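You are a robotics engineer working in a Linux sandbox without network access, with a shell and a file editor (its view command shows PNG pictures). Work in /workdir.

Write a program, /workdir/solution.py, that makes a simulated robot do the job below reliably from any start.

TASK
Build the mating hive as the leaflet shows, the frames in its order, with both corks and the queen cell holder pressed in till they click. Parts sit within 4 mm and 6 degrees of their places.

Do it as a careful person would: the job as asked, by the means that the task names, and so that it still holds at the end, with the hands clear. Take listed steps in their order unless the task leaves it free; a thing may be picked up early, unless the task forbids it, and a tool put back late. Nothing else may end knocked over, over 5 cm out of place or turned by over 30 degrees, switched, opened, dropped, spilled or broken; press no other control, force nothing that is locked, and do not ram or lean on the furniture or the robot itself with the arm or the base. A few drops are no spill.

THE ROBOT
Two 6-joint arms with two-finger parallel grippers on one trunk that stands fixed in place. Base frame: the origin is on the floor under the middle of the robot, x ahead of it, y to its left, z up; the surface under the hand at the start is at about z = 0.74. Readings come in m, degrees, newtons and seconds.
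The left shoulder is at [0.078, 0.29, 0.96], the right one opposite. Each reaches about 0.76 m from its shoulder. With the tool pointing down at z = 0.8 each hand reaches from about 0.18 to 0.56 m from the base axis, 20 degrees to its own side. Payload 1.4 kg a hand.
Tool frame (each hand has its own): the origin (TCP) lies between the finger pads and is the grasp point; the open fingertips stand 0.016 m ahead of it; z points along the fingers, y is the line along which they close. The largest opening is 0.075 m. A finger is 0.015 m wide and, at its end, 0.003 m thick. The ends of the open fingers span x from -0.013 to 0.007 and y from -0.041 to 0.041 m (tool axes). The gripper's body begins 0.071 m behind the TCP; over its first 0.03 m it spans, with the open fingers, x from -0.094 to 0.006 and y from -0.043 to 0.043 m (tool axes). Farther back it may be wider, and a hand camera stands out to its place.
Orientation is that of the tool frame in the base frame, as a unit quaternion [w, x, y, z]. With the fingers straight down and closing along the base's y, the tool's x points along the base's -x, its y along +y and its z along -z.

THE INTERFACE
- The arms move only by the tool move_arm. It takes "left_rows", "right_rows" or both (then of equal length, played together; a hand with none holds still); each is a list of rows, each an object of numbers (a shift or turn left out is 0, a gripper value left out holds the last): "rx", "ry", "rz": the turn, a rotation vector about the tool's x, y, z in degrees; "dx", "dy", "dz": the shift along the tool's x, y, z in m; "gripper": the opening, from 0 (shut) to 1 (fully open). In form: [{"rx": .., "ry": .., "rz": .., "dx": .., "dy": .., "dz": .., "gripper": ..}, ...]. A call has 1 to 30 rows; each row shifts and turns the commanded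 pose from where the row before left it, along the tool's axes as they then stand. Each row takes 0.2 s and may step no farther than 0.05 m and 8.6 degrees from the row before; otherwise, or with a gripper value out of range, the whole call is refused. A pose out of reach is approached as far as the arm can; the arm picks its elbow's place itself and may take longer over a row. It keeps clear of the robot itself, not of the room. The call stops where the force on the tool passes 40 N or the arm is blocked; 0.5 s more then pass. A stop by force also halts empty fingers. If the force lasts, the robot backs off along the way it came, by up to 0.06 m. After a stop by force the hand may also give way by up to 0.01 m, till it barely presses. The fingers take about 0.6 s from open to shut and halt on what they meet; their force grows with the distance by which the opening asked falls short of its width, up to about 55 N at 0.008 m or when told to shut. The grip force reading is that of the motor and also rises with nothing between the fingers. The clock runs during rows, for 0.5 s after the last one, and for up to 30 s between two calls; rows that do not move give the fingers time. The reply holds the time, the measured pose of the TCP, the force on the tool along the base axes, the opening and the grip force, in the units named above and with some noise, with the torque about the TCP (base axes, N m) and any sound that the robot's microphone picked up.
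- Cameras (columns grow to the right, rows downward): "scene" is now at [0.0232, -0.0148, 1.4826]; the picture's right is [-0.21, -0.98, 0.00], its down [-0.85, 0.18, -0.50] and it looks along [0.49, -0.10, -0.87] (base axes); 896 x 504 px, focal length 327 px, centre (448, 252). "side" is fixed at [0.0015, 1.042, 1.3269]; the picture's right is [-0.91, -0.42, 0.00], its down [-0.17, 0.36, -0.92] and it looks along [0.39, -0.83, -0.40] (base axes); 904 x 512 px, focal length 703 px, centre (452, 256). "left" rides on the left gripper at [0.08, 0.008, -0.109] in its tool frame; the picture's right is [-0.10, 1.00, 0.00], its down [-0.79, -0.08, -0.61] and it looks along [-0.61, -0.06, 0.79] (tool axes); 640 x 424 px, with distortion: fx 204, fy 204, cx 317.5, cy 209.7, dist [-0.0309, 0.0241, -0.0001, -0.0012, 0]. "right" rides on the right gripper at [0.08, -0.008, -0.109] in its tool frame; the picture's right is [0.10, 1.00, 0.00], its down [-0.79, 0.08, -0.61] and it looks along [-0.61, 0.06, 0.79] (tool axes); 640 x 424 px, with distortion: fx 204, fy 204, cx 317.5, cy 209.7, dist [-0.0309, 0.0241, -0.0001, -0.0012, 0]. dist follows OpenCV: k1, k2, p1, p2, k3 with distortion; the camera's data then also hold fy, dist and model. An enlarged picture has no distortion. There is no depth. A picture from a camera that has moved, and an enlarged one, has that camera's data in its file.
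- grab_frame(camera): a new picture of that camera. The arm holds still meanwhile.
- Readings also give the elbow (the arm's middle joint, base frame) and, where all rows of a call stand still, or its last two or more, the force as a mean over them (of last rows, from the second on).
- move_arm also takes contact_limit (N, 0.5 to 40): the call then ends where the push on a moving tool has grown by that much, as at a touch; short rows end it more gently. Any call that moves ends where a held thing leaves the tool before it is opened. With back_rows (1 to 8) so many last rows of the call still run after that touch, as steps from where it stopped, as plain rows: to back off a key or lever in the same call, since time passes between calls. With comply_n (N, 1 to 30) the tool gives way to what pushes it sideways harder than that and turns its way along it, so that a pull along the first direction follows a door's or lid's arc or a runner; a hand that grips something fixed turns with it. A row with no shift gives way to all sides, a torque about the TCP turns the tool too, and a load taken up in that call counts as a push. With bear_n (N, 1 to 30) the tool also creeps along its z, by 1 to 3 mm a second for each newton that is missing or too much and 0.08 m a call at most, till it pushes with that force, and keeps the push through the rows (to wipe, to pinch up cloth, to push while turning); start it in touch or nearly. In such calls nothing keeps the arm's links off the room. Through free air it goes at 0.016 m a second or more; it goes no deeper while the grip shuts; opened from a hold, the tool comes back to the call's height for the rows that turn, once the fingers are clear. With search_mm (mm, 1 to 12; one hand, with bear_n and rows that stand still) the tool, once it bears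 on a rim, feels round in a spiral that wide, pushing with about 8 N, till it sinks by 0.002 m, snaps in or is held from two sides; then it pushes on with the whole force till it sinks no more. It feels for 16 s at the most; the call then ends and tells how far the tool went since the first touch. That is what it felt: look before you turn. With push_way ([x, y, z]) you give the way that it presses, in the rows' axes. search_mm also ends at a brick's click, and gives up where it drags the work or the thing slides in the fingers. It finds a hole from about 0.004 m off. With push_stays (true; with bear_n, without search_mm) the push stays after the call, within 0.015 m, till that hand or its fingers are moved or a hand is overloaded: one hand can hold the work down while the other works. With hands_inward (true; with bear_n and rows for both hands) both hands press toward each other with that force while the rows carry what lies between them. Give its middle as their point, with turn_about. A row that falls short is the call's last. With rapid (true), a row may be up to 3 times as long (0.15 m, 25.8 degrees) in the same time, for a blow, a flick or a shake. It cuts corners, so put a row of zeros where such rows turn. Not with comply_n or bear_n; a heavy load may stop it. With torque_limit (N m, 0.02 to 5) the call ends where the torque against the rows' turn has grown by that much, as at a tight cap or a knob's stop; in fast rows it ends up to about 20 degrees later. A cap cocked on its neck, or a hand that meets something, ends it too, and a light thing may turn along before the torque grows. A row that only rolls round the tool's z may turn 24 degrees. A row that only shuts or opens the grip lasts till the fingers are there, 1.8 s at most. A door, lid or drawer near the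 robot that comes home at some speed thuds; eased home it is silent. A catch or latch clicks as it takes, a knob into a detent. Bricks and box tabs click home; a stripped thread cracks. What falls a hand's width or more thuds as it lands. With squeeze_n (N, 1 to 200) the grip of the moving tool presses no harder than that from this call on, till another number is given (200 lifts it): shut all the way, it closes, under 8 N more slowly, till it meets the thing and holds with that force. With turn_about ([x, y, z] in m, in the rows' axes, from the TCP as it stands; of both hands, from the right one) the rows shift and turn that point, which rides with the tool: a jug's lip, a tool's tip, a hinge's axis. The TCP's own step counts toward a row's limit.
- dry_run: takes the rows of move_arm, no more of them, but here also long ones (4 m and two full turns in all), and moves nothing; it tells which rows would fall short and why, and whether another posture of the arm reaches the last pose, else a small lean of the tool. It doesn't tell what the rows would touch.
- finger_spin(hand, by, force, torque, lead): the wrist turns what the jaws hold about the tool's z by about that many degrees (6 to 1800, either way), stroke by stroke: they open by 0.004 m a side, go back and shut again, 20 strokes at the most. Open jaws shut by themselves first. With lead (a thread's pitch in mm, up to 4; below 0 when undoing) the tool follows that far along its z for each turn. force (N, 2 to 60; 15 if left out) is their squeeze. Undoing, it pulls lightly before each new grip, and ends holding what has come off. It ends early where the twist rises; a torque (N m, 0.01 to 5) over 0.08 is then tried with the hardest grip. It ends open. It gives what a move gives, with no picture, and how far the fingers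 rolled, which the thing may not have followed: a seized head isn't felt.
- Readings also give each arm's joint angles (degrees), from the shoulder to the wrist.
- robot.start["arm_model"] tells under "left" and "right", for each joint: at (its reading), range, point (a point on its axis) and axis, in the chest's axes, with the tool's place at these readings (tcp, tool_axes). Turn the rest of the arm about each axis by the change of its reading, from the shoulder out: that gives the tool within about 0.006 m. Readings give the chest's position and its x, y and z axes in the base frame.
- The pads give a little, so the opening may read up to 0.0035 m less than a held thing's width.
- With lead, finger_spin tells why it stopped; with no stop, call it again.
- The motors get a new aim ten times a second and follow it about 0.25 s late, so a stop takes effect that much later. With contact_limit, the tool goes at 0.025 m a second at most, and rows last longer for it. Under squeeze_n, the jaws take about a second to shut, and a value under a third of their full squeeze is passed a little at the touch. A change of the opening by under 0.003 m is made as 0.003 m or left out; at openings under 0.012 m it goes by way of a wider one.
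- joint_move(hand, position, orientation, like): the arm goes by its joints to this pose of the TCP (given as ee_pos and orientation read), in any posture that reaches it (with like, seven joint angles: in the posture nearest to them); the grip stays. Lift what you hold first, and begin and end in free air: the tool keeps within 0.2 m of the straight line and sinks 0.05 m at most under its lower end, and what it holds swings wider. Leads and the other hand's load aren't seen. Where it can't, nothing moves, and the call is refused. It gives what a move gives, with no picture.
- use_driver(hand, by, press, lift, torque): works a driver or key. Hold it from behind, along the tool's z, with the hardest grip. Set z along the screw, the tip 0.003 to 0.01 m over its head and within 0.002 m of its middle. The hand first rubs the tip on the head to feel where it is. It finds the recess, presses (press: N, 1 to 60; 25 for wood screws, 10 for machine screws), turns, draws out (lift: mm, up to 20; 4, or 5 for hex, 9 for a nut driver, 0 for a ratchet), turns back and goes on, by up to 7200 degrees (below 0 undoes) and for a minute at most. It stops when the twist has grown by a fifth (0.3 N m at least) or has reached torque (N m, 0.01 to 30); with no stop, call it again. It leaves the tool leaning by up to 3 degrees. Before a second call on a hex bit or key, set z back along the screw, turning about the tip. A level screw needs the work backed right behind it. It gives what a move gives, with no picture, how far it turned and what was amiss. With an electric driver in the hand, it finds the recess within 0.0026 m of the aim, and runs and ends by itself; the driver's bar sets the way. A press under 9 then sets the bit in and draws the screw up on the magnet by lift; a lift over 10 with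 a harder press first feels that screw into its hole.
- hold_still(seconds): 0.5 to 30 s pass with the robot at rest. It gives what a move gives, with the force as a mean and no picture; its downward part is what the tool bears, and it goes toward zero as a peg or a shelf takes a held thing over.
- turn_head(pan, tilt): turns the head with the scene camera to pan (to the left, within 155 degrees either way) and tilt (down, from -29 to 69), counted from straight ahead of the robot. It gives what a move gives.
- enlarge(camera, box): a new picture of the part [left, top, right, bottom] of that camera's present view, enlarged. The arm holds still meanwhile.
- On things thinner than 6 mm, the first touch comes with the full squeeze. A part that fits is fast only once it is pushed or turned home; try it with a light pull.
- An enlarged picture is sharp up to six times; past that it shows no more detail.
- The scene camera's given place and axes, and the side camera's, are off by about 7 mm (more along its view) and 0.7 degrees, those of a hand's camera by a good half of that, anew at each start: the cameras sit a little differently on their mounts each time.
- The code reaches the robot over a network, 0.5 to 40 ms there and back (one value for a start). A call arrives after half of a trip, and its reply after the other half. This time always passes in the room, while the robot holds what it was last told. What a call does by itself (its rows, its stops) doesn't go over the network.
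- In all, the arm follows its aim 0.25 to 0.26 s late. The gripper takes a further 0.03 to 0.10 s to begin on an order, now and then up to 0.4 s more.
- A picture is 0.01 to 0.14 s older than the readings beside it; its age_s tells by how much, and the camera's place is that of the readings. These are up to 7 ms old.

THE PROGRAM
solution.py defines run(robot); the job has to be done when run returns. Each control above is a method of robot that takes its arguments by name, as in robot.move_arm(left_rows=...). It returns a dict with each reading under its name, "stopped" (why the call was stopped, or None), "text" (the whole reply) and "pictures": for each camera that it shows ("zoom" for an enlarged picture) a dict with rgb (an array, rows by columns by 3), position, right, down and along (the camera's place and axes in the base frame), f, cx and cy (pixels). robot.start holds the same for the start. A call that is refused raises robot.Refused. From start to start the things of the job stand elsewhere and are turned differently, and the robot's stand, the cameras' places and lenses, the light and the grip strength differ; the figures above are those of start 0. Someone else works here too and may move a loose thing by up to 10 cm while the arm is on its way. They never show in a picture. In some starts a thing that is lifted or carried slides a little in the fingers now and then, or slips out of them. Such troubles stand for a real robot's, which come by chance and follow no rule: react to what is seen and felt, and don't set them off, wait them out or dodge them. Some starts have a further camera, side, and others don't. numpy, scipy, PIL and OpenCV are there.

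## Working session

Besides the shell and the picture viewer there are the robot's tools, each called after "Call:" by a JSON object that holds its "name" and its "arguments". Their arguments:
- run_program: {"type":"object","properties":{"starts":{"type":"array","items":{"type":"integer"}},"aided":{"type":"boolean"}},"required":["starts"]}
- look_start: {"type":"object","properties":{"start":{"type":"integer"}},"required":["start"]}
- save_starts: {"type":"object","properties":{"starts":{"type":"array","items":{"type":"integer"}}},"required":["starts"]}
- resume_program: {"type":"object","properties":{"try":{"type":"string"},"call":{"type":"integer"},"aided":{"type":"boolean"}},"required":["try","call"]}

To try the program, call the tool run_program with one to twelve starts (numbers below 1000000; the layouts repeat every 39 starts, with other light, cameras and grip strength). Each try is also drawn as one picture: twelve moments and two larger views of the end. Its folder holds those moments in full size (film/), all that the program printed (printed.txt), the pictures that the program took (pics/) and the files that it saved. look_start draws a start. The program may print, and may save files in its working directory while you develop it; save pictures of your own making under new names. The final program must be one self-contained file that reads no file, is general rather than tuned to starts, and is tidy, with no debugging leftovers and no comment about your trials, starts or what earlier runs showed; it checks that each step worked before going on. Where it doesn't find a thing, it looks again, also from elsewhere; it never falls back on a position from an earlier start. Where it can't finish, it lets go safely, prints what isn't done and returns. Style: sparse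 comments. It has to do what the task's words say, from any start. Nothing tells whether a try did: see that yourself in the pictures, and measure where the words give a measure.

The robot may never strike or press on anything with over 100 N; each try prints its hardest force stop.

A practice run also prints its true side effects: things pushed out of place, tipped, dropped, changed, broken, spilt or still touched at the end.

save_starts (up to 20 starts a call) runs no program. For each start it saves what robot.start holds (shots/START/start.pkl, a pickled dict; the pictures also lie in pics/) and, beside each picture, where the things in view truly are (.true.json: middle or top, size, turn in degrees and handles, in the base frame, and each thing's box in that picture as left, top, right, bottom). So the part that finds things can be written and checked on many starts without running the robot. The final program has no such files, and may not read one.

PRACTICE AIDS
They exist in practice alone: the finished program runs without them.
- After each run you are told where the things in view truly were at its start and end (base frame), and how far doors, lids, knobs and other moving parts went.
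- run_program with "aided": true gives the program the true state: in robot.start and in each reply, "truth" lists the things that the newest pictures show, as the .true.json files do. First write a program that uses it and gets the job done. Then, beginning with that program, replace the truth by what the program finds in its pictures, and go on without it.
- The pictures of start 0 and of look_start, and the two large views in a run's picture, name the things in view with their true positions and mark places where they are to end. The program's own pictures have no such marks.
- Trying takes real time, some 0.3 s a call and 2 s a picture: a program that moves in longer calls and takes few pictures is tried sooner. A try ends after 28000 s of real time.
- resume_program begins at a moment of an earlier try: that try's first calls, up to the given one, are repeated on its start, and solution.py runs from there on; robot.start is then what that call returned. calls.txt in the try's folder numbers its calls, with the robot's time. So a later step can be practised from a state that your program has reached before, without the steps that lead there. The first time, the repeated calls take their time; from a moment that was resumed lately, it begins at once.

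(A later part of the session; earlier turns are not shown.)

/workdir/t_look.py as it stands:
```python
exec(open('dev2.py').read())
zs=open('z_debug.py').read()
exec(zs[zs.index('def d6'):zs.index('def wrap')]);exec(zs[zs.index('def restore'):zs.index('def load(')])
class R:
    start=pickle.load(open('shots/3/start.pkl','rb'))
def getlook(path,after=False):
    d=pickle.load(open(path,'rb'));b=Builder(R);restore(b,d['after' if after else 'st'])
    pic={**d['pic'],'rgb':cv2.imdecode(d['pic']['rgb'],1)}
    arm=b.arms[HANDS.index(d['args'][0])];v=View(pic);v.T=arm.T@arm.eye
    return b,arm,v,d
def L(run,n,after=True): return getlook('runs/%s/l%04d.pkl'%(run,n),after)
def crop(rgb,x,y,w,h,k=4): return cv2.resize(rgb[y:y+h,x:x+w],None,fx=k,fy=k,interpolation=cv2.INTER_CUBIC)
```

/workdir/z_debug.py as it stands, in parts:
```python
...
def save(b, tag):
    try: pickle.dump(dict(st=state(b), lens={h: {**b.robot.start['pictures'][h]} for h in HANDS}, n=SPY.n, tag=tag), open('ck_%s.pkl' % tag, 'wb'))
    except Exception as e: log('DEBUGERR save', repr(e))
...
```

```bash
cd /workdir; cut -c1-230 runs/020_start25/log.txt | head -60; echo ======; cut -c1-230 runs/020_start29/log.txt | head -60
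```

```text
   1   glide l err [ 0.   0.1  0.1 -0.  -0.1  0. ] F [ 0.1  0.1 -0.3]
   2   glide r err [ 0.4 -0.1  0.6  0.  -0.2 -0. ] F [-2.9 -2.2 -2.9]
   4   go l [-110.    0.   65.   85.   90.    0.] qerr [ 0.1  0.3 -0.1  0.1 -0.2  0.2] sag [-0.1 -0.3  0.1 -0.1  0.2 -0.2] 0.1s
   6   go r [-110.    0.   65.   85.   90.    0.] qerr [-0.  -0.1  0.2  0.  -0.1  0.3] sag [ 0.   0.1 -0.2 -0.   0.1 -0.3] 0.1s
  13 NOTE search [('holder', array([ 348.4, -103. ,  751.1]), array([ 1.,  0., -0.]), np.True_), ('entrance slide', array([ 325.6, -268. ,  744.8]), array([0. , 1. , 0.3]), np.True_), ('vent slide', array([ 366.9, -366.6,  744.8])
  14   grip l [75.] ->75.0
  16   go l [17. 14. 85. 82. 90. 17.] qerr [-0.2 -0.5  0.1  0.   0.1 -0.5] sag [ 0.1  0.2 -0.  -0.1  0.1  0.2] 0.1s
  17 fingers True [ 0.2  0.7 -1.   0.1 -0.1  0.1]
  18 look l f241 arm[-5.9  9.6 -0.3 -0.4  1.7  4. ] m0.79 0.6s
  19   go l [ 32.  15.  86.  63.  87. -16.] qerr [-0.   0.1  0.3 -0.   0.1  0.6] sag [ 0.1  0.1 -0.3 -0.1 -0.1 -0.4] 0.1s
  20 look l f241 arm[-3.2  0.7 -1.1  0.1  0.6 -0.1] m0.81 0.7s
  21   go l [ 39.  18.  85.  57. 109.  42.] qerr [ 0.  -0.  -0.3  0.4 -0.4 -0.8] sag [ 0.1  0.1  0.1 -0.4  0.3  0.5] 0.1s
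  22 look l f241 arm[-1.  -0.5 -0.8 -0.3 -0.1 -0.2] m0.81 0.5s
  24   go l [-110.    0.   65.   85.   90.    0.] qerr [ 0.4  0.2  0.3 -0.6  0.6  0.7] sag [-0.3 -0.  -0.2  0.2 -0.3 -0.2] 0.1s
  25   grip r [75.] ->75.0
  27   go r [17. 14. 85. 82. 90. 17.] qerr [-0.1  0.1 -0.3  0.   0.  -0.7] sag [ 0.1 -0.1  0.  -0.   0.1  0.3] 0.1s
  28 fingers True [ 2.5  1.   0.  -0.  -0.1 -0.4]
  29 look r f241 arm[-3.   7.7  0.  -0.1 -2.7  0.5] m0.82 0.8s
  30   go r [  2.   7.  96.  68.  79. -42.] qerr [ 0.4  0.1  0.1 -0.1  0.5  0.8] sag [-0.3 -0.2 -0.1  0.1 -0.4 -0.5] 0.1s
  31 look r f241 arm[-1.2  0.1  0.6  0.1 -0.1  0.3] m0.84 0.7s
  32   go r [ 10.   3. 104.  51.  98.  19.] qerr [-0.2  0.1 -0.1  0.1 -0.3 -0.8] sag [-0.1 -0.3  0.  -0.  -0.1  0.3] 0.0s
  33 look r f241 arm[-0.7 -0.3  0.1 -0.1  0.3 -0. ] m0.78 0.4s
  33 platform [-5.2 -1.3  0.   0.   0.   0.5] [array([-0.4,  6.4,  0.5]), array([-7.6,  3.8, -3.3])]
  33 STEP 18 roof real 155s clock 86
  33 PLAN roof right place 5.7 [ 0.4  0.  62.4] y z [-0.7  0.  -0.7] S [ 488.6 -232.3  865.1] 0.0s
  34   grip r [38.] ->38.0
  35   go r [-28.  53.  62.  43. 128.  54.] qerr [-0.1 -0.2 -0.3  0.3 -0.4 -0. ] sag [-0.  -0.1  0.3 -0.3  0.3  0.3] 0.1s
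  36 look r f210 arm[-1.6  1.5 -6.3  1.   0.1  0.2] m0.64 | roof 0.46/320 [ 0.3 -0.3 -0.2 -0.  -0.  -0. ] T:roof[  2. 104.  -0.] 0.4s
  37   go r [-29.  55.  63.  39. 129.  53.] qerr [0.1 0.2 0.  0.  0.3 0.7] sag [-0.2 -0.3  0.3 -0.4 -0.  -0.3] 0.1s
  38 look r f210 arm[-1.  -0.3 -0.8  0.2  0.  -0.1] m0.64 | roof 0.43/307 [ 0.6 -0.5 -0.2 -0.1 -0.1 -0. ] T:roof[  3. 103.  -0.] 0.4s
  39   glide r err [-0.9 -1.3  2.4 -0.4  0.3 -0.1] F [-3.8  3.   1.2]
  40 look r f210 arm[ 0.8  1.1 -0.3  0.1 -0.1  0.1] m0.61 | roof 0.48/287 [-0.2 -0.3 -0.  -0.1  0.1  0. ] T:roof[  3. 103.  -0.] 0.3s
  41   grip r [30. 22. 17.  0.  0.] ->19.7
  42   glide r err [-2.2  3.1 -5.7  1.4  0.8  0.3] F [-4.7  2.8 -3.4]
  43 look r f210 arm[-0.6  0.4 -2.   0.3  0.1  0. ] m0.53 | held 0.38/339 [ 1.1 -0.2  0.7  0.  -0.2  0. ] T:roof[  2. 102.   2.] 3.0s
  46   go r [  -7.    3.  104.   75.   45. -100.] qerr [-0.1  0.4 -0.2 -0.1  2.  -0.4] sag [-0.1 -0.6  0.5 -0.3 -2.   0.1] 0.7s
  47 look r f210 arm[ 0.8 -0.7  0.3 -0.1 -0.2 -0.1] m0.50 | hive 0.45/8 [-0.2 -0.  -0.  -0.   0.   0. ] | held 0.42/339 [ 0.5 -0.  -0.1 -0.2 -0.  -0.2] T:roof[ -2. -87.   5.] 5.5s
  48   go r [ -5.  32.  69.  80.  44. -97.] qerr [-0.  -0.3  0.2 -0.1  0.   0.2] sag [-0.1 -0.4  0.3 -0.2 -2.  -0.1] 0.1s
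  49 look r f210 arm[-0.3 -1.  -1.9 -0.3 -0.   0.2] m0.50 | hive 0.00/0 [0. 0. 0. 0. 0. 0.] | held 0.42/338 [ 0.7  0.  -0.8  0.3  0.5  0.3] T:roof[ -4. -85.  -0.] 5.1s
  50 OVERSEE load 0.37/416 kin 0.55/200 [array([-0.3,  0.3,  0. ,  0. ,  0. ,  0.1]), array([ 1.1,  0.1,  0.2, -0. , -0.1,  0.3])]
  50   hive moved [0. 0. 0. 0. 0. 0.] rel [ -8.3   0.5 201.9] yaw 0.1 [('crown board', [0.337, -0.6, 0.753], -90.0), ('hive roof', [0.483, -0.147, 0.942], 90.0)]
  51   glide r err [-0.4  0.1  2.1  0.2 -0.1  0.2] F [ 0.   0.2 -0.9]
  52   glide r err [ 0.6 -0.2 -0.5  0.2  0.1 -0.2] F [-2.1  1.6 -3.9]
  53 look r f210 arm[ 0.2  0.   0.1  0.  -0.1  0. ] m0.46 | hive 0.00/0 [0. 0. 0. 0. 0. 0.] | held 0.44/340 [ 0.5  0.1 -0.4  0.   0.1 -0.1] T:roof[ -3. -85.  -1.] 4.1s
  54 OVERSEE load 0.41/421 kin 0.55/169 [array([-0.4,  0.4,  0. ,  0. ,  0. ,  0.2]), array([ 0.2, -0.5,  0.1, -0. , -0.1,  0.6])]
  54   hive moved [0. 0. 0. 0. 0. 0.] rel [ -3.8   0.6 174.5] yaw -0.2 [('crown board', [0.337, -0.6, 0.753], -90.0), ('hive roof', [0.487, -0.147, 0.915], 90.0)]
  56 look r f210 arm[ 0.  -0.   0.1  0.  -0.   0. ] m0.44 | hive 0.00/0 [0. 0. 0. 0. 0. 0.] | held 0.41/341 [ 0.1  0.1 -0.5 -0.2 -0.4 -0.3] T:roof[ -1. -84.   0.] 4.2s
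  57 OVERSEE load 0.44/416 kin 0.52/150 [array([-0.4,  0.5,  0. ,  0. ,  0. ,  0.2]), array([-0.6, -0.3,  0.2, -0. , -0.1,  0.7])]
  57   hive moved [0. 0. 0. 0. 0. 0.] rel [ -3.1   1.4 160.5] yaw -0.1 [('crown board', [0.337, -0.6, 0.753], -90.0), ('hive roof', [0.486, -0.147, 0.9], 90.0)]
  58   glide r err [-1.   0.7  0.7 -0.2  0.1 -0.1] F [ 3.2 -0.2 -1.5]
  59   glide r err [-0.4  0.6 -1.1  0.  -0.  -0. ] F [ 3.5 -1.  -1.6]
  60   grip r [22. 38.] ->37.8
  61   glide r err [ 1.   5.2  5.1  1.6 -0.5  0. ] F [-5.3  2.9 -1.5]
  61   before confirm [-1.5  1.1 -4.3 -0.2  0.1 -0.1]
  62 look r f210 arm[ 1.   0.7  0.5  0.2 -0.3  0.2] m0.53 | roof 0.38/315 [-2.3  0.3 -8.7  0.5  0.9 -1.8] T:roof[ -8. -63.  22.] BAD side wall 0.04/40 side wall 0.03/55 1.0s
  62 INSERTED 
  62 NOTE finish
  64   go r [-110.    0.   65.   85.   90.    0.] qerr [ 0.5 -0.5  0.3 -0.2 -1.8 -0.3] sag [-0.4 -0.   0.1  0.  -0.1  0.1] 0.1s
  64 END real 303s [('roof', array([ 487.7, -232.3,  894. ])), ('hive', array([ 487.8, -246.3,  804. ]))]
======
   1   glide l err [-0.3  0.9 -1.6 -0.1 -0.1  0.2] F [-0.7 -0.4 -2.5]
   2   glide r err [ 0.7  0.3 -0.3  0.2 -0.1  0. ] F [ 0.1 -0.1 -0.3]
   4   go l [-110.    0.   65.   85.   90.    0.] qerr [-0.1  0.2 -0.4  0.1 -0.1  0. ] sag [ 0.1 -0.2  0.4 -0.1  0.1 -0. ] 0.1s
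   6   go r [-110.    0.   65.   85.   90.    0.] qerr [-0.   0.3 -0.3  0.   0.1  0.1] sag [ 0.  -0.3  0.3 -0.  -0.1 -0.1] 0.1s
  13 NOTE search [('tray', array([384.3, -97.6, 755.7]), array([-0., -0.,  1.]), np.True_), ('vent slide', array([ 305.7, -227.7,  745.1]), array([0. , 0.9, 0.4]), np.True_), ('cork', array([301.2, -11.8, 750.2]), array([-0., -0.,
  14   grip l [75.] ->75.0
  16   go l [16. 20. 76. 84. 90. 16.] qerr [-0.1 -0.4  0.4 -0.1  0.  -0.3] sag [ 0.2  0.2 -0.  -0.   0.   0.3] 0.1s
  17 fingers True [ 1.1 -0.6 -3.   0.   0.  -0.2]
  18 look l f243 arm[ 6.3  3.3  0.5 -1.1 -1.4  4.9] m0.81 0.7s
  19   go l [ 28.  28.  69.  70.  86. -22.] qerr [ 0.3 -0.2  0.6 -0.4  0.3  0.7] sag [-0.1  0.4 -0.7  0.3 -0.3 -0.5] 0.1s
  20 look l f243 arm[-3.  -0.1 -1.7  0.1  0.4  0. ] m0.83 0.6s
  21   go l [ 34.  30.  69.  63. 107.  36.] qerr [-0.2  0.3 -0.6  0.3 -0.6 -1. ] sag [ 0.1  0.1 -0.   0.1  0.3  0.5] 0.1s
  22 look l f243 arm[-1.1 -0.6 -0.9 -0.   0.1 -0.2] m0.80 0.6s
  24   go l [-110.    0.   65.   85.   90.    0.] qerr [ 0.2  0.2 -0.1 -0.   0.5  0.8] sag [-0.1 -0.1  0.   0.1 -0.2 -0.3] 0.1s
  25   grip r [75.] ->75.0
  27   go r [16. 21. 76. 84. 90. 16.] qerr [-0.  -0.4  0.5 -0.2 -0.1 -0.1] sag [ 0.   0.1 -0.2  0.2  0.   0. ] 0.1s
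  28 fingers True [ 0.7 -2.2  4.4 -0.1  0.1  0. ]
  29 look r f236 arm[11.   5.4  0.2 -0.5 -0.6 -2. ] m0.77 1.1s
  30   go r [  2.  16.  85.  68.  79. -44.] qerr [ 0.1 -0.1  0.3  0.1  0.4  0.4] sag [-0.1  0.2 -0.5  0.  -0.4 -0.3] 0.1s
  31 look r f236 arm[-0.5  2.9 -0.   0.3  0.1  0.2] m0.80 0.5s
  32   go r [ 9. 12. 95. 50. 98. 16.] qerr [-0.1  0.3 -0.2 -0.  -0.6 -0.5] sag [ 0.  -0.  -0.3  0.1  0.2  0.1] 0.1s
  33 look r f236 arm[-0.1 -0.7 -0.5  0.2 -0.1 -0.2] m0.84 0.2s
  33 platform [ 7.6 -1.8  0.   0.   0.   0.6] [array([-2.4,  1.8, -1.7]), array([6.2, 2.3, 1.4])]
  33 STEP 18 roof real 170s clock 93
  33 PLAN roof right place 3.2 [ 0.4  0.  62.4] y z [-0.7  0.  -0.7] S [549.4 -83.3 861.6] 0.0s
  34   grip r [38.] ->38.1
  35   go r [-11.  48.  72.  15.  94.   2.] qerr [-0.1 -0.4  0.2  0.6  0.4  0.4] sag [ 0.1  0.4 -0.5 -0.6 -0.2 -0.3] 0.1s
  36 look r f210 arm[ 19.1 -33.7   0.7  -0.1  -0.2  -2.7] m0.84 | roof 0.86/322 [-4.3  0.9  0.1 -0.2  0.  -2. ] T:roof[ 38. -33.   0.] 0.3s
  37   go r [-8. 45. 85.  6. 95.  3.] qerr [ 0.1  0.3 -0.4 -0.4  0.1 -0.3] sag [-0.   0.1 -0.1 -0.1 -0.3  0. ] 0.1s
  38 look r f210 arm[-0.9 -7.2  0.7  0.   0.3 -0.6] m0.87 | roof 0.89/310 [-0.7  1.4  0.1 -0.1 -0.1 -0. ] T:roof[ 37. -32.   0.] 0.1s
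  39   glide r err [-0.4  3.   2.   0.1 -0.1  0.3] F [-1.8  0.9  2.9]
  40 look r f210 arm[ 0.8 -2.1 -0.5  0.1  0.2 -0.2] m0.91 | roof 0.93/279 [-1.5  0.9  0.  -0.1 -0.   0.1] T:roof[ 35. -31.   0.] 0.1s
  41   grip r [30. 22. 17.  0.  0.] ->19.6
  42   glide r err [-5.3  1.8 -8.7  0.3  1.5 -0. ] F [ 1.2 -0.8 -4.3]
  43 look r f210 arm[0. 0. 0. 0. 0. 0.] m0.93 | held 0.95/336 [-1.  -0.2  1.6 -0.1 -0.   0.1] T:roof[ 31. -28.   4.] 0.1s
  45   go r [ 25.  11.  95.  51.  50. -63.] qerr [-0.1 -0.1  0.5  0.3  0.5  0.1] sag [ 0.   0.2 -0.6 -0.4 -0.8 -0.1] 0.5s
  46 look r f210 arm[ 6.4 -1.9  2.7  0.1 -0.9 -0.6] m0.81 | hive 0.26/14 [-0.2  0.1 -0.  -0.  -0.   0. ] | held 0.88/339 [-0.6  0.2  0.7  0.1  0.  -0.2] T:roof[ 30. -14.   3.] 1.8s
  47   go r [ 18.  48.  42.  73.  47. -72.] qerr [ 0.1  0.1  0.  -0.1  0.   0. ] sag [-0.   0.1 -0.6 -0.3 -0.8 -0.1] 0.1s
  48 look r f210 arm[-1.6  0.4 -0.4 -0.1  0.1  0.2] m0.78 | hive 0.00/0 [0. 0. 0. 0. 0. 0.] | held 0.86/338 [-0.  -0.1 -0.1 -0.1 -0.1  0.2] T:roof[ 20. -18.   7.] 1.4s
  49 OVERSEE load 0.02/421 kin 0.65/171 [array([-0.4, -0.1,  0. ,  0. ,  0. ,  0.2]), array([-1.3, -0.5, -0. , -0. , -0. , -0.1])]
  49   hive moved [0. 0. 0. 0. 0. 0.] rel [ -7.4   2.  206.1] yaw 0.3 [('crown board', [0.36, -0.427, 0.753], -93.0), ('hive roof', [0.521, -0.063, 0.939], -88.0)]
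  50   glide r err [ 0.7 -0.7 -2.2 -0.1  0.3 -0.1] F [ 5.9  1.7 -1.8]
  51   glide r err [ 1.1 -0.8  0.5  0.1 -0.3 -0.1] F [ 0.1  0.4 -1.4]
  52 look r f210 arm[ 1.   0.4 -0.   0.1 -0.1 -0.1] m0.77 | hive 0.00/0 [0. 0. 0. 0. 0. 0.] | held 0.83/333 [-0.4  0.   0.5  0.1 -0.6 -0.1] T:roof[ 27. -17.   7.] 0.6s
  53 OVERSEE load 0.04/411 kin 0.58/149 [array([-0.5,  0. ,  0. ,  0. ,  0. ,  0.1]), array([ 2.2,  0. ,  0.1, -0. , -0. ,  0.3])]
  53   hive moved [0. 0. 0. 0. 0. 0.] rel [  0.1  -1.3 172. ] yaw -0.1 [('crown board', [0.36, -0.427, 0.753], -93.0), ('hive roof', [0.522, -0.067, 0.905], -88.0)]
  54   glide r err [-0.4 -0.4  0.  -0.   0.  -0. ] F [-1.9 -0.3 -1.6]
  55 look r f210 arm[-0.1 -0.  -0.2  0.   0.1 -0. ] m0.75 | hive 0.00/0 [0. 0. 0. 0. 0. 0.] | held 0.80/329 [-0.1 -0.   0.3  0.1 -0.4 -0. ] T:roof[ 27. -17.   7.] 0.4s
  56 OVERSEE load 0.04/412 kin 0.56/146 [array([-0.6,  0. ,  0. ,  0. ,  0. ,  0.1]), array([ 1.9, -0.1,  0.1, -0. ,  0. ,  0. ])]
  56   hive moved [0. 0. 0. 0. 0. 0.] rel [ -2.7  -1.  171.4] yaw -0.0 [('crown board', [0.36, -0.427, 0.753], -93.0), ('hive roof', [0.519, -0.067, 0.904], -88.0)]
  58 look r f210 arm[-0.7  0.7  0.5  0.2  0.1  0.2] m0.54 | hive 0.00/0 [0. 0. 0. 0. 0. 0.] | held 0.83/198 [ 0.2  0.   0.3 -0.1 -2.4 -0.1] T:roof[ 26. -14.   5.] BAD dark frame 0.23/69 1.4s
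  59 OVERSEE load 0.03/410 kin 0.55/145 [array([-0.5,  0.2,  0. ,  0. ,  0. ,  0.1]), array([ 2.8,  0.1,  0.1, -0. ,  0. ,  0.5])]
  59   hive moved [0. 0. 0. 0. 0. 0.] rel [ -2.7   3.3 168.2] yaw 0.1 [('crown board', [0.36, -0.427, 0.753], -93.0), ('hive roof', [0.52, -0.065, 0.903], -88.0)]
  60   glide r err [ 0.1 -0.2 -0.1 -0.2  0.2 -0.2] F [5.3 1.4 2.6]
  61 look r f210 arm[0. 0. 0. 0. 0. 0.] m0.82 | hive 0.00/0 [0. 0. 0. 0. 0. 0.] | held 0.85/198 [ 0.1  0.  -0.2  0.   0.  -0.1] T:roof[ 28. -16.   7.] 0.6s
  62 OVERSEE load 0.04/412 kin 0.53/146 [array([-0.6,  0.1,  0. ,  0. ,  0. ,  0.1]), array([ 0.9, -0.3,  0. , -0. , -0. ,  0.4])]
  62   hive moved [0. 0. 0. 0. 0. 0.] rel [ -2.2  -0.1 171.4] yaw -0.2 [('crown board', [0.36, -0.427, 0.753], -93.0), ('hive roof', [0.519, -0.067, 0.904], -88.0)]
  64 look r f210 arm[ 0.4 -0.  -0.2 -0.  -0.  -0. ] m0.76 | hive 0.00/0 [0. 0. 0. 0. 0. 0.] | held 0.82/199 [ 0.2 -0.  -0.3  0.5 -0.1 -0.6] T:roof[ 29. -17.   4.] 0.5s
  65 OVERSEE load 0.04/409 kin 0.55/148 [array([-0.7,  0.1,  0. ,  0. ,  0. ,  0.1]), array([ 1.9, -0.3,  0.1, -0. , -0. ,  0.5])]
  65   hive moved [0. 0. 0. 0. 0. 0.] rel [  1.9  -1.4 166.9] yaw -1.6 [('crown board', [0.36, -0.427, 0.753], -93.0), ('hive roof', [0.522, -0.068, 0.903], -89.0)]
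```

```bash
cd /workdir; cat t_o.py mont.py lg.sh; grep -H "not where it was" runs/019_*/log.txt runs/018_*/log.txt runs/020_*/log.txt | cut -c1-170; cat src/d_see.py
```

```text
"""t_o.py run n,n,.. [cols scale]: overlays of looks -> /tmp/m.jpg"""
exec(open('t_look.py').read())
exec(zs[zs.index('def draw'):zs.index('def d6')])
ims=[]
for n in sys.argv[2].split(','):
    b,arm,v,d=L(sys.argv[1],int(n))
    ims.append(draw(v,[t for t in b.world.known() if t.name!='leaflet'],gripper(arm.T,arm.width)+gripper(arm.other.T,arm.other.width)) if len(sys.argv)<6 else v.rgb)
c=int(sys.argv[3]) if len(sys.argv)>3 else 2; k=float(sys.argv[4]) if len(sys.argv)>4 else 1
ims+=[ims[0]*0]*(-len(ims)%c)
Image.fromarray(cv2.resize(np.vstack([np.hstack(ims[i:i+c]) for i in range(0,len(ims),c)]),None,fx=k,fy=k,interpolation=cv2.INTER_AREA if k<1 else cv2.INTER_CUBIC)).save('/tmp/m.jpg',quality=88)
import sys
from PIL import Image
def mont(paths,cols=2,out='v/m.png',scale=1.0):
    ims=[Image.open(p).convert('RGB') if isinstance(p,str) else (Image.fromarray(p) if not hasattr(p,'size') or isinstance(p.size,int) else p) for p in paths]
    if scale!=1: ims=[im.resize((int(im.width*scale),int(im.height*scale)),Image.LANCZOS) for im in ims]
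    W=max(i.width for i in ims);H=max(i.height for i in ims)
    rows=(len(ims)+cols-1)//cols
    m=Image.new('RGB',(W*cols,H*rows))
    for i,im in enumerate(ims): m.paste(im,((i%cols)*W,(i//cols)*H))
    m.save(out)
if __name__=='__main__':
    mont(sys.argv[4:],int(sys.argv[2]),sys.argv[1],float(sys.argv[3]))
#!/bin/bash
# lg.sh run [from to] : summary, or details between call numbers
if [ -z "$2" ]; then grep -E 'STEP|SNAG|DEBUGERR|REVIEW|INSERTED|STOPPED|TEXT|SKIPPED|END|NOTE|BEAR|FAILED|Error' runs/$1/log.txt | sed -E 's/np.float64//g; s/([0-9]\.[0-9]{4})[0-9]+/\1/g; s/array//g' | cut -c1-${W:-170}
else awk -v a=$2 -v b=$3 '$1>=a && $1<=b' runs/$1/log.txt | sed -E 's/ +/ /g; s/\[ /[/g; s/ \]/]/g; s/-0\. /0 /g; s/-0\.\]/0]/g; s/\. / /g; s/ [0-9.]+s$//' | cut -c1-${W:-170}; fi
runs/019_start20/log.txt:  63 SNAG the holder is not where it was ['free', 'set_aside', 'fetch', 'close_on', 'see_part']
runs/019_start27/log.txt:  36 SNAG the cork is not where it was ['<genexpr>', 'free', 'set_aside', 'sight', 'see_part']
runs/019_start29/log.txt: 667 SNAG the cork is not where it was ['run', 'step', 'advance', 'sight', 'see_part']
runs/020_start29/log.txt: 132 SNAG the hive is not where it was ['run', 'step', 'advance', 'insert', 'see']


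# ---------------------------------------------------------------- pictures

TABLE_Z = 0.74
BANDS = (7, 11, 17)
TONE = np.array([[0.25, 0.25, 0.25], [1.0, -1.0, 0.0], [0.4, 0.4, -0.8]], np.float32)


def tone(rgb):
    """Brightness and two colour axes, on a log scale."""
    return np.log(np.asarray(rgb, np.float32) + 25) @ TONE.T


class View:
    """A picture without distortion and the pose of its camera (x right, y down, z along)."""

    def __init__(self, pic):
        self.f, self.c = float(pic['f']), np.array([pic['cx'], pic['cy']], float) - 0.5
        self.rgb = np.ascontiguousarray(pic['rgb'], np.uint8)
        if pic.get('dist') is not None:
            K = np.array([[self.f, 0, self.c[0]], [0, self.f, self.c[1]], [0, 0, 1]])
            self.rgb = cv2.undistort(self.rgb, K, np.array(pic['dist'], float))
        self.size = np.array(self.rgb.shape[1::-1])
        self.told = tool_pose(pic['position'], pic['along'], np.array(pic['down'], float))
        self.T, self.close = self.told, bool(self.told[2, 3] < 1.3)
        self.soft = cv2.GaussianBlur(self.rgb.astype(np.float32), (0, 0), 0.8)

    def pixels(self, local):
        return local[..., :2] / np.maximum(local[..., 2:], 1e-3) * self.f + self.c

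    def project(self, pts):
        return self.pixels(carry(inv(self.T), pts))

    def rays(self, uv):
        uv = np.asarray(uv, float)
        return np.concatenate([(uv - self.c) / self.f, np.ones(uv.shape[:-1] + (1,))], -1)

    def on_level(self, uv, z):
        d = self.rays(uv) @ self.T[:3, :3].T
        return self.T[:3, 3] + d * ((z - self.T[2, 3]) / d[..., 2:])

    def inside(self, uv, rim=3):
        return np.all((uv >= rim) & (uv <= self.size - 1 - rim), -1)

    def cast(self, uv, things):
        """What the rays through these pixels meet first: depth, index of the thing, index of the paint, expected tone."""
        rays = self.rays(uv)
        depth, who = np.full(len(uv), np.inf), np.full(len(uv), -1)
        paint, up = np.zeros(len(uv), int), np.ones(len(uv))
        for k, thing in enumerate(things):
            M = inv(self.T) @ thing.T
            shape = thing.shape
            local = carry(M, shape.corners)
            px = self.pixels(local)
            low, high = np.minimum.reduceat(px, shape.first[:-1]), np.maximum.reduceat(px, shape.first[:-1])
            ahead = np.maximum.reduceat(local[:, 2], shape.first[:-1]) > 0.01
            some = np.flatnonzero(np.all((uv >= px.min(0)) & (uv <= px.max(0)), 1))
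            if not len(some):
                continue
            u, v = uv[some].T
            eye, dirs = inv(M)[:3, 3], rays[some] @ M[:3, :3]
            for j in np.flatnonzero(ahead & np.all((high >= 0) & (low <= self.size), 1)):
                pick = np.flatnonzero((u >= low[j, 0]) & (u <= high[j, 0]) & (v >= low[j, 1]) & (v <= high[j, 1]))
                if not len(pick):
                    continue
                solid = shape.solids[j]
                slope = dirs[pick] @ solid.planes[:, :3].T
                t = -(solid.planes[:, :3] @ eye + solid.planes[:, 3]) / np.where(slope == 0, 1e-12, slope)
                enter = np.where(slope < 0, t, -np.inf)
                face, near = enter.argmax(1), enter.max(1)
                hit = (near < np.where(slope >= 0, t, np.inf).min(1)) & (near > 0) & (near < depth[some[pick]])
                i = some[pick[hit]]
                depth[i], who[i], paint[i] = near[hit], k, solid.paint
                up[i] = solid.planes[face[hit], :3] @ thing.T[2, :3]
        up = np.clip(up, -0.3, 1)[:, None]
        return depth, who, paint, TONES[paint, 0] * up + TONES[paint, 1] * (1 - up)


class Edges:
    """The visible edge points of some things in a view, and how well the picture fits them at each offset."""

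    def __init__(self, view, things, hiders, reach, most):
        self.view = view
        rows = []
        for k, thing in enumerate(things):
            s, M = thing.shape, inv(view.T) @ thing.T
            sight = inv(M)[:3, 3] - s.pts
            f1, f2 = [np.sum(sight * n, 1) / np.linalg.norm(sight, axis=1) for n in (s.n1, s.n2)]
            local = carry(M, s.pts)
            uv = view.pixels(local)
            along = view.pixels(local + 0.1 * MM * s.dirs @ M[:3, :3].T) - uv
            pace = np.linalg.norm(along, axis=1) * 10 + 1e-9
            i = np.flatnonzero(np.where(s.smooth, f1 * f2 < 0, np.maximum(f1, f2) > 0.005) & (local[:, 2] > 0.02) & view.inside(uv, 4)
                               & (s.rank < pace / 2.5))
            rank = s.rank[i] / pace[i]
            i = i[np.argsort(rank)[:most]]
            rows.append((np.full(len(i), k), i, local[i], uv[i], along[i] * 10 / pace[i, None]))
        who, index, local, uv, along = [np.concatenate(c) for c in zip(*rows)]
        normal = along[:, ::-1] * [-1, 1]
        n = len(uv)
        self.uv = uv
        if not n:
            return
        probes = np.vstack([uv] + [uv + s * d * normal for d in (1.6,) + BANDS * view.close for s in (-1, 1)])
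        depth, hit, _, colour = view.cast(probes, list(things) + list(hiders))
        depth, hit, colour = depth.reshape(-1, n), hit.reshape(-1, n), colour.reshape(-1, n, 3)
        step = colour[2] - colour[1]
        size = np.linalg.norm(step, axis=1)
        jump = np.abs(np.minimum(depth[1], 9) - np.minimum(depth[2], 9)) > 0.008
        clear = (depth[0] > local[:, 2] - 0.6 * MM) & np.all((depth[1:3] > local[:, 2] - 0.01) | (hit[1:3] == who), 0)
        same = (hit[3:].reshape(-1, 2, n) == hit[1:3]) & (hit[1:3] >= 0) & (np.abs(colour[3:].reshape(-1, 2, n, 3) - colour[1:3]).max(-1) < 0.01)
        ahead = view.rays(uv) @ view.T[2, :3] < -0.1
        blind = view.close & np.any(hit[1:3] < 0, 0) & ~(ahead & np.all(np.abs(view.on_level(uv, TABLE_Z)[:, :2] - (0.45, -0.2)) < (0.3, 0.6), 1))
        if view.close:
            clear &= ~np.any(hit[3:5] != hit[1:3], 0) | (hit[1] != hit[2]) | (size > 0.3)
        keep = clear & ((size > 0.06) | jump) & (carry(view.T, local)[:, 2] > TABLE_Z - 0.02)
        self.who, self.index, self.local = who[keep], index[keep], local[keep]
        self.uv, self.normal, self.along = uv[keep], normal[keep], along[keep]
        self.step, self.flat = (step * ~blind[:, None])[keep], np.cumprod(same, 0).sum(0)[:, keep]
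        self.trust = np.clip(size / 0.25 + 0.6 * jump * view.close, 0.3, 1)[keep]
        self.reach = int(reach)
        if len(self.uv):
            self.measure()
            if view.close:
                self.trust *= self.balance() * np.array([0.4 if t.base in things else 1 for t in things])[self.who]

    def balance(self):
        """Weights that give a thing's edges the same say in each direction, however few run that way."""
        way = (np.arctan2(*self.normal.T) / np.pi * 12 + 12.5).astype(int) % 12
        count = np.zeros((self.who.max() + 1, 12))
        np.add.at(count, (self.who, way), self.trust / np.bincount(self.who, self.trust)[self.who])
        weight = 1 / ndimage.convolve1d(count, [0.6, 1, 0.6], mode='wrap').clip(0.1)
        return weight[self.who, way] / np.sum(weight * count, 1)[self.who]

    def measure(self):
        t = np.arange(-self.reach - 3, self.reach + 4, dtype=np.float32)
        line = (self.uv[:, None] + t[:, None] * self.normal[:, None]).astype(np.float32)
        strip = 0
        for s in (-1.5, 0, 1.5):
            m = line + (s * self.along[:, None]).astype(np.float32)
            strip = strip + cv2.remap(self.view.soft, m[..., 0], m[..., 1], cv2.INTER_LINEAR, borderMode=cv2.BORDER_REPLICATE) / 3
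        shade = tone(strip)
        self.slope = np.linalg.norm(strip[:, 4:-2] - strip[:, 2:-4], axis=2)
        step = shade[:, 5:-1] - shade[:, 1:-5]
        size = np.linalg.norm(step, axis=2)
        want = self.step[:, None] + X * np.clip(step[..., :1] - self.step[:, None, :1], -0.25, 0.25) * self.view.close
        agree = np.sum(step * want, 2) / (size * np.linalg.norm(want, axis=2) + 1e-6)
        want = np.linalg.norm(self.step, axis=1)[:, None]
        agree = np.where(want > 0.06, 0.08 + 0.92 * np.clip(agree + 0.1, 0, 1) ** 2, 0.7)
        peak = self.slope >= ndimage.maximum_filter1d(self.slope, 3, axis=1)
        peak[:, [0, -1]] = False
        half = 0.03 + 0.25 * want
        clutter = np.zeros(self.slope.shape, np.float32)
        for k, band in enumerate(BANDS):
            for s, flat in zip((-1, 1), self.flat):
                kernel = (s * np.arange(-band, band + 1) > 3) & (np.abs(np.arange(-band, band + 1)) < band - 1)
                clutter = np.maximum(clutter, cv2.dilate(self.slope, kernel[None].astype(np.uint8)) * (flat == k + 1)[:, None])
        self.score = peak * agree * size ** 2 / (size ** 2 + half ** 2) * self.slope / (self.slope + 5) / (1 + (clutter / (0.6 * self.slope + 6)) ** 2)

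    def pull(self):
        """How far each point moves across its edge (pixels) per metre that it shifts in the room."""
        z = self.local[:, 2:]
        g = np.hstack([self.normal, -np.sum(self.normal * self.local[:, :2], 1, keepdims=True) / z]) * self.view.f / z
        return g @ self.view.T[:3, :3].T

    def match(self, offset, width):
        """The best edge near the given offsets: its offset and score."""
        t = np.arange(-self.reach, self.reach + 1)
        rows = np.arange(len(offset))
        k = np.clip((self.score / (1 + ((t - offset[:, None]) / width) ** 2)).argmax(1), 1, len(t) - 2)
        a, b, c = [self.slope[rows, k + d] for d in (-1, 0, 1)]
        return t[k] + np.clip((a - c) / np.minimum(2 * (a - 2 * b + c), -1e-6), -0.6, 0.6), self.score[rows, k]


def leeway(mm, degrees, axes=None):
    """The ways (shift, turn) in which a pose may be off, as columns of one standard deviation."""
    R = np.eye(3) if axes is None else axes[:3, :3]
    sigma = np.r_[np.broadcast_to(mm, 3) * MM, np.radians(np.broadcast_to(degrees, 3))]
    return (np.kron(np.eye(2), R) * sigma)[:, sigma > 0]


def motion(twist, pivot):
    R = rot(twist[3:])
    return pose(pivot + twist[:3] - R @ pivot, R)


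class Unknown:
    """Things, or cameras, that are off by one common rigid motion about a pivot."""

    def __init__(self, members, pivot, ways):
        self.members, self.pivot, self.ways = list(members), np.array(pivot, float), ways
        self.start = [m.T for m in members]
        self.x, self.doubt = np.zeros(ways.shape[1]), ways @ ways.T

    def leave(self, member):
        kept = [(m, T) for m, T in zip(self.members, self.start) if m is not member]
        self.members, self.start = [m for m, _ in kept], [T for _, T in kept]

    def set(self, x):
        self.x = x
        M = motion(self.ways @ x, self.pivot)
        for m, T in zip(self.members, self.start):
            m.T = M @ T

    def effect(self, edges, things):
        g, pts = edges.pull(), carry(edges.view.T, edges.local)
        J = np.hstack([g, np.cross(pts - self.pivot - self.ways[:3] @ self.x, g)]) @ self.ways
        if edges.view in self.members:
            return -J
        return J * np.isin(edges.who, [k for k, t in enumerate(things) if t in self.members])[:, None]


def hunt(sets, J, x, rng):
    """A wide search for the unknowns, on the edge scores at hand."""
    reach = max(e.reach for e in sets)
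    score = np.vstack([np.pad(e.score * e.trust[:, None], ((0, 0), (reach - e.reach,) * 2)) for e in sets]).astype(np.float32)
    rows = np.arange(len(score))[:, None] * (2 * reach + 1)
    strength, basis = np.linalg.eigh(J.T @ J / len(J))
    strength = np.sqrt(np.maximum(strength, 1e-9))
    tries = rng.standard_normal((len(x), 1500)) * rng.uniform(0.2, 1.4, 1500) - x[:, None]
    tries[:, 0] = 0
    width = max(1.5, reach / 5)
    while True:
        wide = cv2.GaussianBlur(cv2.dilate(score, np.ones((1, 2 * int(width / 2) + 1))), (0, 1), width / 2)
        wide -= 0.7 * wide.mean(1, keepdims=True)
        wide[:, [0, -1]] = 0
        k = np.clip(J.astype(np.float32) @ tries.astype(np.float32) + (reach + 0.5), 0, 2 * reach).astype(np.int32)
        worth = wide.ravel()[k + rows].sum(0) / (len(J) + 25) - 0.002 * np.sum((tries + x[:, None]) ** 2, 0)
        best = tries[:, np.argsort(-worth)[:24]]
        if width < 1.2:
            return best[:, 0]
        spread = np.minimum(0.45 * width / strength, 0.5)[:, None]
        tries = np.tile(best, 25) + basis @ (spread * rng.standard_normal((len(x), 600)) * rng.uniform(0.2, 1, 600))
        tries[:, :24] = best
        width *= 0.75


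def merit_of(shares):
    shares = np.array(list(shares.values())).reshape(-1, 2)
    return shares[:, 0] @ shares[:, 1] / (shares[:, 1].sum() + 8)


def fit(views, things, hiders, unknowns, most=500, wide=True, tries=1):
    """Moves the unknowns till the things' edges lie on the pictures' edges. Returns each thing's share of matched edge."""
    results, start = [], [u.x for u in unknowns]
    for seed in range(tries):
        for u, x in zip(unknowns, start):
            u.set(x)
        shares = descend(views, things, hiders, unknowns, most, wide and seed != 1, np.random.default_rng(seed))
        results.append((merit_of(shares) - 0.004 * sum(u.x @ u.x for u in unknowns), shares, [(u.x, u.doubt) for u in unknowns]))
        if results[-1][0] > 0.75:
            break
    _, shares, states = max(results, key=lambda r: r[0])
    for u, (x, u.doubt) in zip(unknowns, states):
        u.set(x)
    return shares


def descend(views, things, hiders, unknowns, most, wide, rng):
    cuts = np.cumsum([len(u.x) for u in unknowns])[:-1]
    share = {t: (0.0, 0) for t in things}
    for stage in range(0 if wide else 1, 3 if things else 0):
        sets = [Edges(v, things, hiders, 6, most // 2 if stage == 0 else most) for v in views]
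        sets = [e for e in sets if len(e.uv) > 4]
        if not sets:
            break
        Js = [np.hstack([u.effect(e, things) for u in unknowns]) for e in sets]
        J, x = np.vstack(Js), np.concatenate([u.x for u in unknowns])
        dx = np.zeros(len(x))
        if stage == 0:
            for e, Je in zip(sets, Js):
                e.reach = int(np.clip(2.5 * np.percentile(np.linalg.norm(Je, axis=1), 85), 6, 90))
                e.measure()
            dx = hunt(sets, J, x, rng)
        trust = np.concatenate([e.trust for e in sets])
        for width in (2.5, 1.8, 1.2, 1.0, 1.0):
            found, score = np.hstack([e.match(Je @ dx, 1.5 * width) for e, Je in zip(sets, Js)])
            miss = found - J @ dx
            w = 0.6 * trust * score / (1 + (miss / width) ** 2) ** 2
            H = (J.T * w) @ J + np.eye(len(x))
            dx = dx + np.linalg.solve(H, J.T @ (w * miss) - x - dx)
        spread = np.linalg.inv(H)
        for u, i in zip(unknowns, np.split(np.arange(len(x)), cuts)):
            u.set((x + dx)[i])
            u.doubt = u.ways @ spread[np.ix_(i, i)] @ u.ways.T
        who = np.concatenate([e.who for e in sets])
        good = np.minimum(score / 0.4, 1) * (np.abs(found - J @ dx) < 1.6)
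        share = {t: (np.sum((good * trust)[who == k]) / (np.sum(trust[who == k]) + 1e-6), int(np.sum(who == k)))
                 for k, t in enumerate(things)}
    return share


class Scene:
    """A view and all that stands in it."""

    def __init__(self, view, everything):
        self.view, self.everything = view, everything

    def match(self, things, unknowns, most=500, wide=True):
        return fit([self.view], things, [t for t in self.everything if t and t not in things], unknowns, most, wide, 3 if wide else 1)

    def seek(self, things, members, pivot, ways, most=500):
        """Fits within the usual leeway or, where that fits badly, within a wider one. Returns the unknown and its widening."""
        usual, wide = Unknown(members, pivot, ways), Unknown(members, pivot, 3 * ways)
        merit = merit_of(self.match(things, [usual], most))
        if merit < 0.45 and merit_of(self.match(things, [wide], most)) > max(merit + 0.15, 0.55):
            return wide, 3
        usual.set(usual.x)
        return usual, 1


def mosaic(pics):
    """One picture made of enlarged tiles of the same camera."""
    f = pics[0]['f']
    boxes = np.array([np.array([-p['cx'], -p['cy'], p['rgb'].shape[1] - p['cx'], p['rgb'].shape[0] - p['cy']]) * f / p['f'] for p in pics])
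    low, high = np.ceil(boxes[:, :2].min(0)), np.floor(boxes[:, 2:].max(0))
    size = tuple(int(v) for v in high - low)
    rgb = np.zeros(size[::-1] + (3,), np.uint8)
    for p, box in zip(pics, boxes):
        k = f / p['f']
        M = np.column_stack([k * np.eye(2), box[:2] - low + (k - 1) / 2])
        cv2.warpAffine(p['rgb'], M, size, rgb, cv2.INTER_CUBIC, cv2.BORDER_TRANSPARENT)
    return View({**pics[0], 'rgb': rgb, 'cx': -low[0], 'cy': -low[1]})grep: runs/018_*/log.txt: No such file or directory
```

```bash
cd /workdir; python3 t_o.py 020_start25 36,38 2 1 ; cp /tmp/m.jpg /tmp/a.jpg; python3 t_o.py 020_start29 36,38 2 1; cp /tmp/m.jpg /tmp/b.jpg; python3 mont.py /tmp/c.jpg 2 0.4 runs/020_start25/s0013.jpg runs/020_start29/s0013.jpg; python3 - <<'E'
from PIL import Image
ims=[Image.open(f'/tmp/{n}.jpg') for n in 'cab']
W=1500
ims=[i.resize((W,int(i.height*W/i.width))) for i in ims]
o=Image.new('RGB',(W,sum(i.height for i in ims)));y=0
for i in ims:o.paste(i,(0,y));y+=i.height
o.save('/tmp/m.jpg',quality=85);print(o.size)
E
```

```text
(1500, 1269)
```

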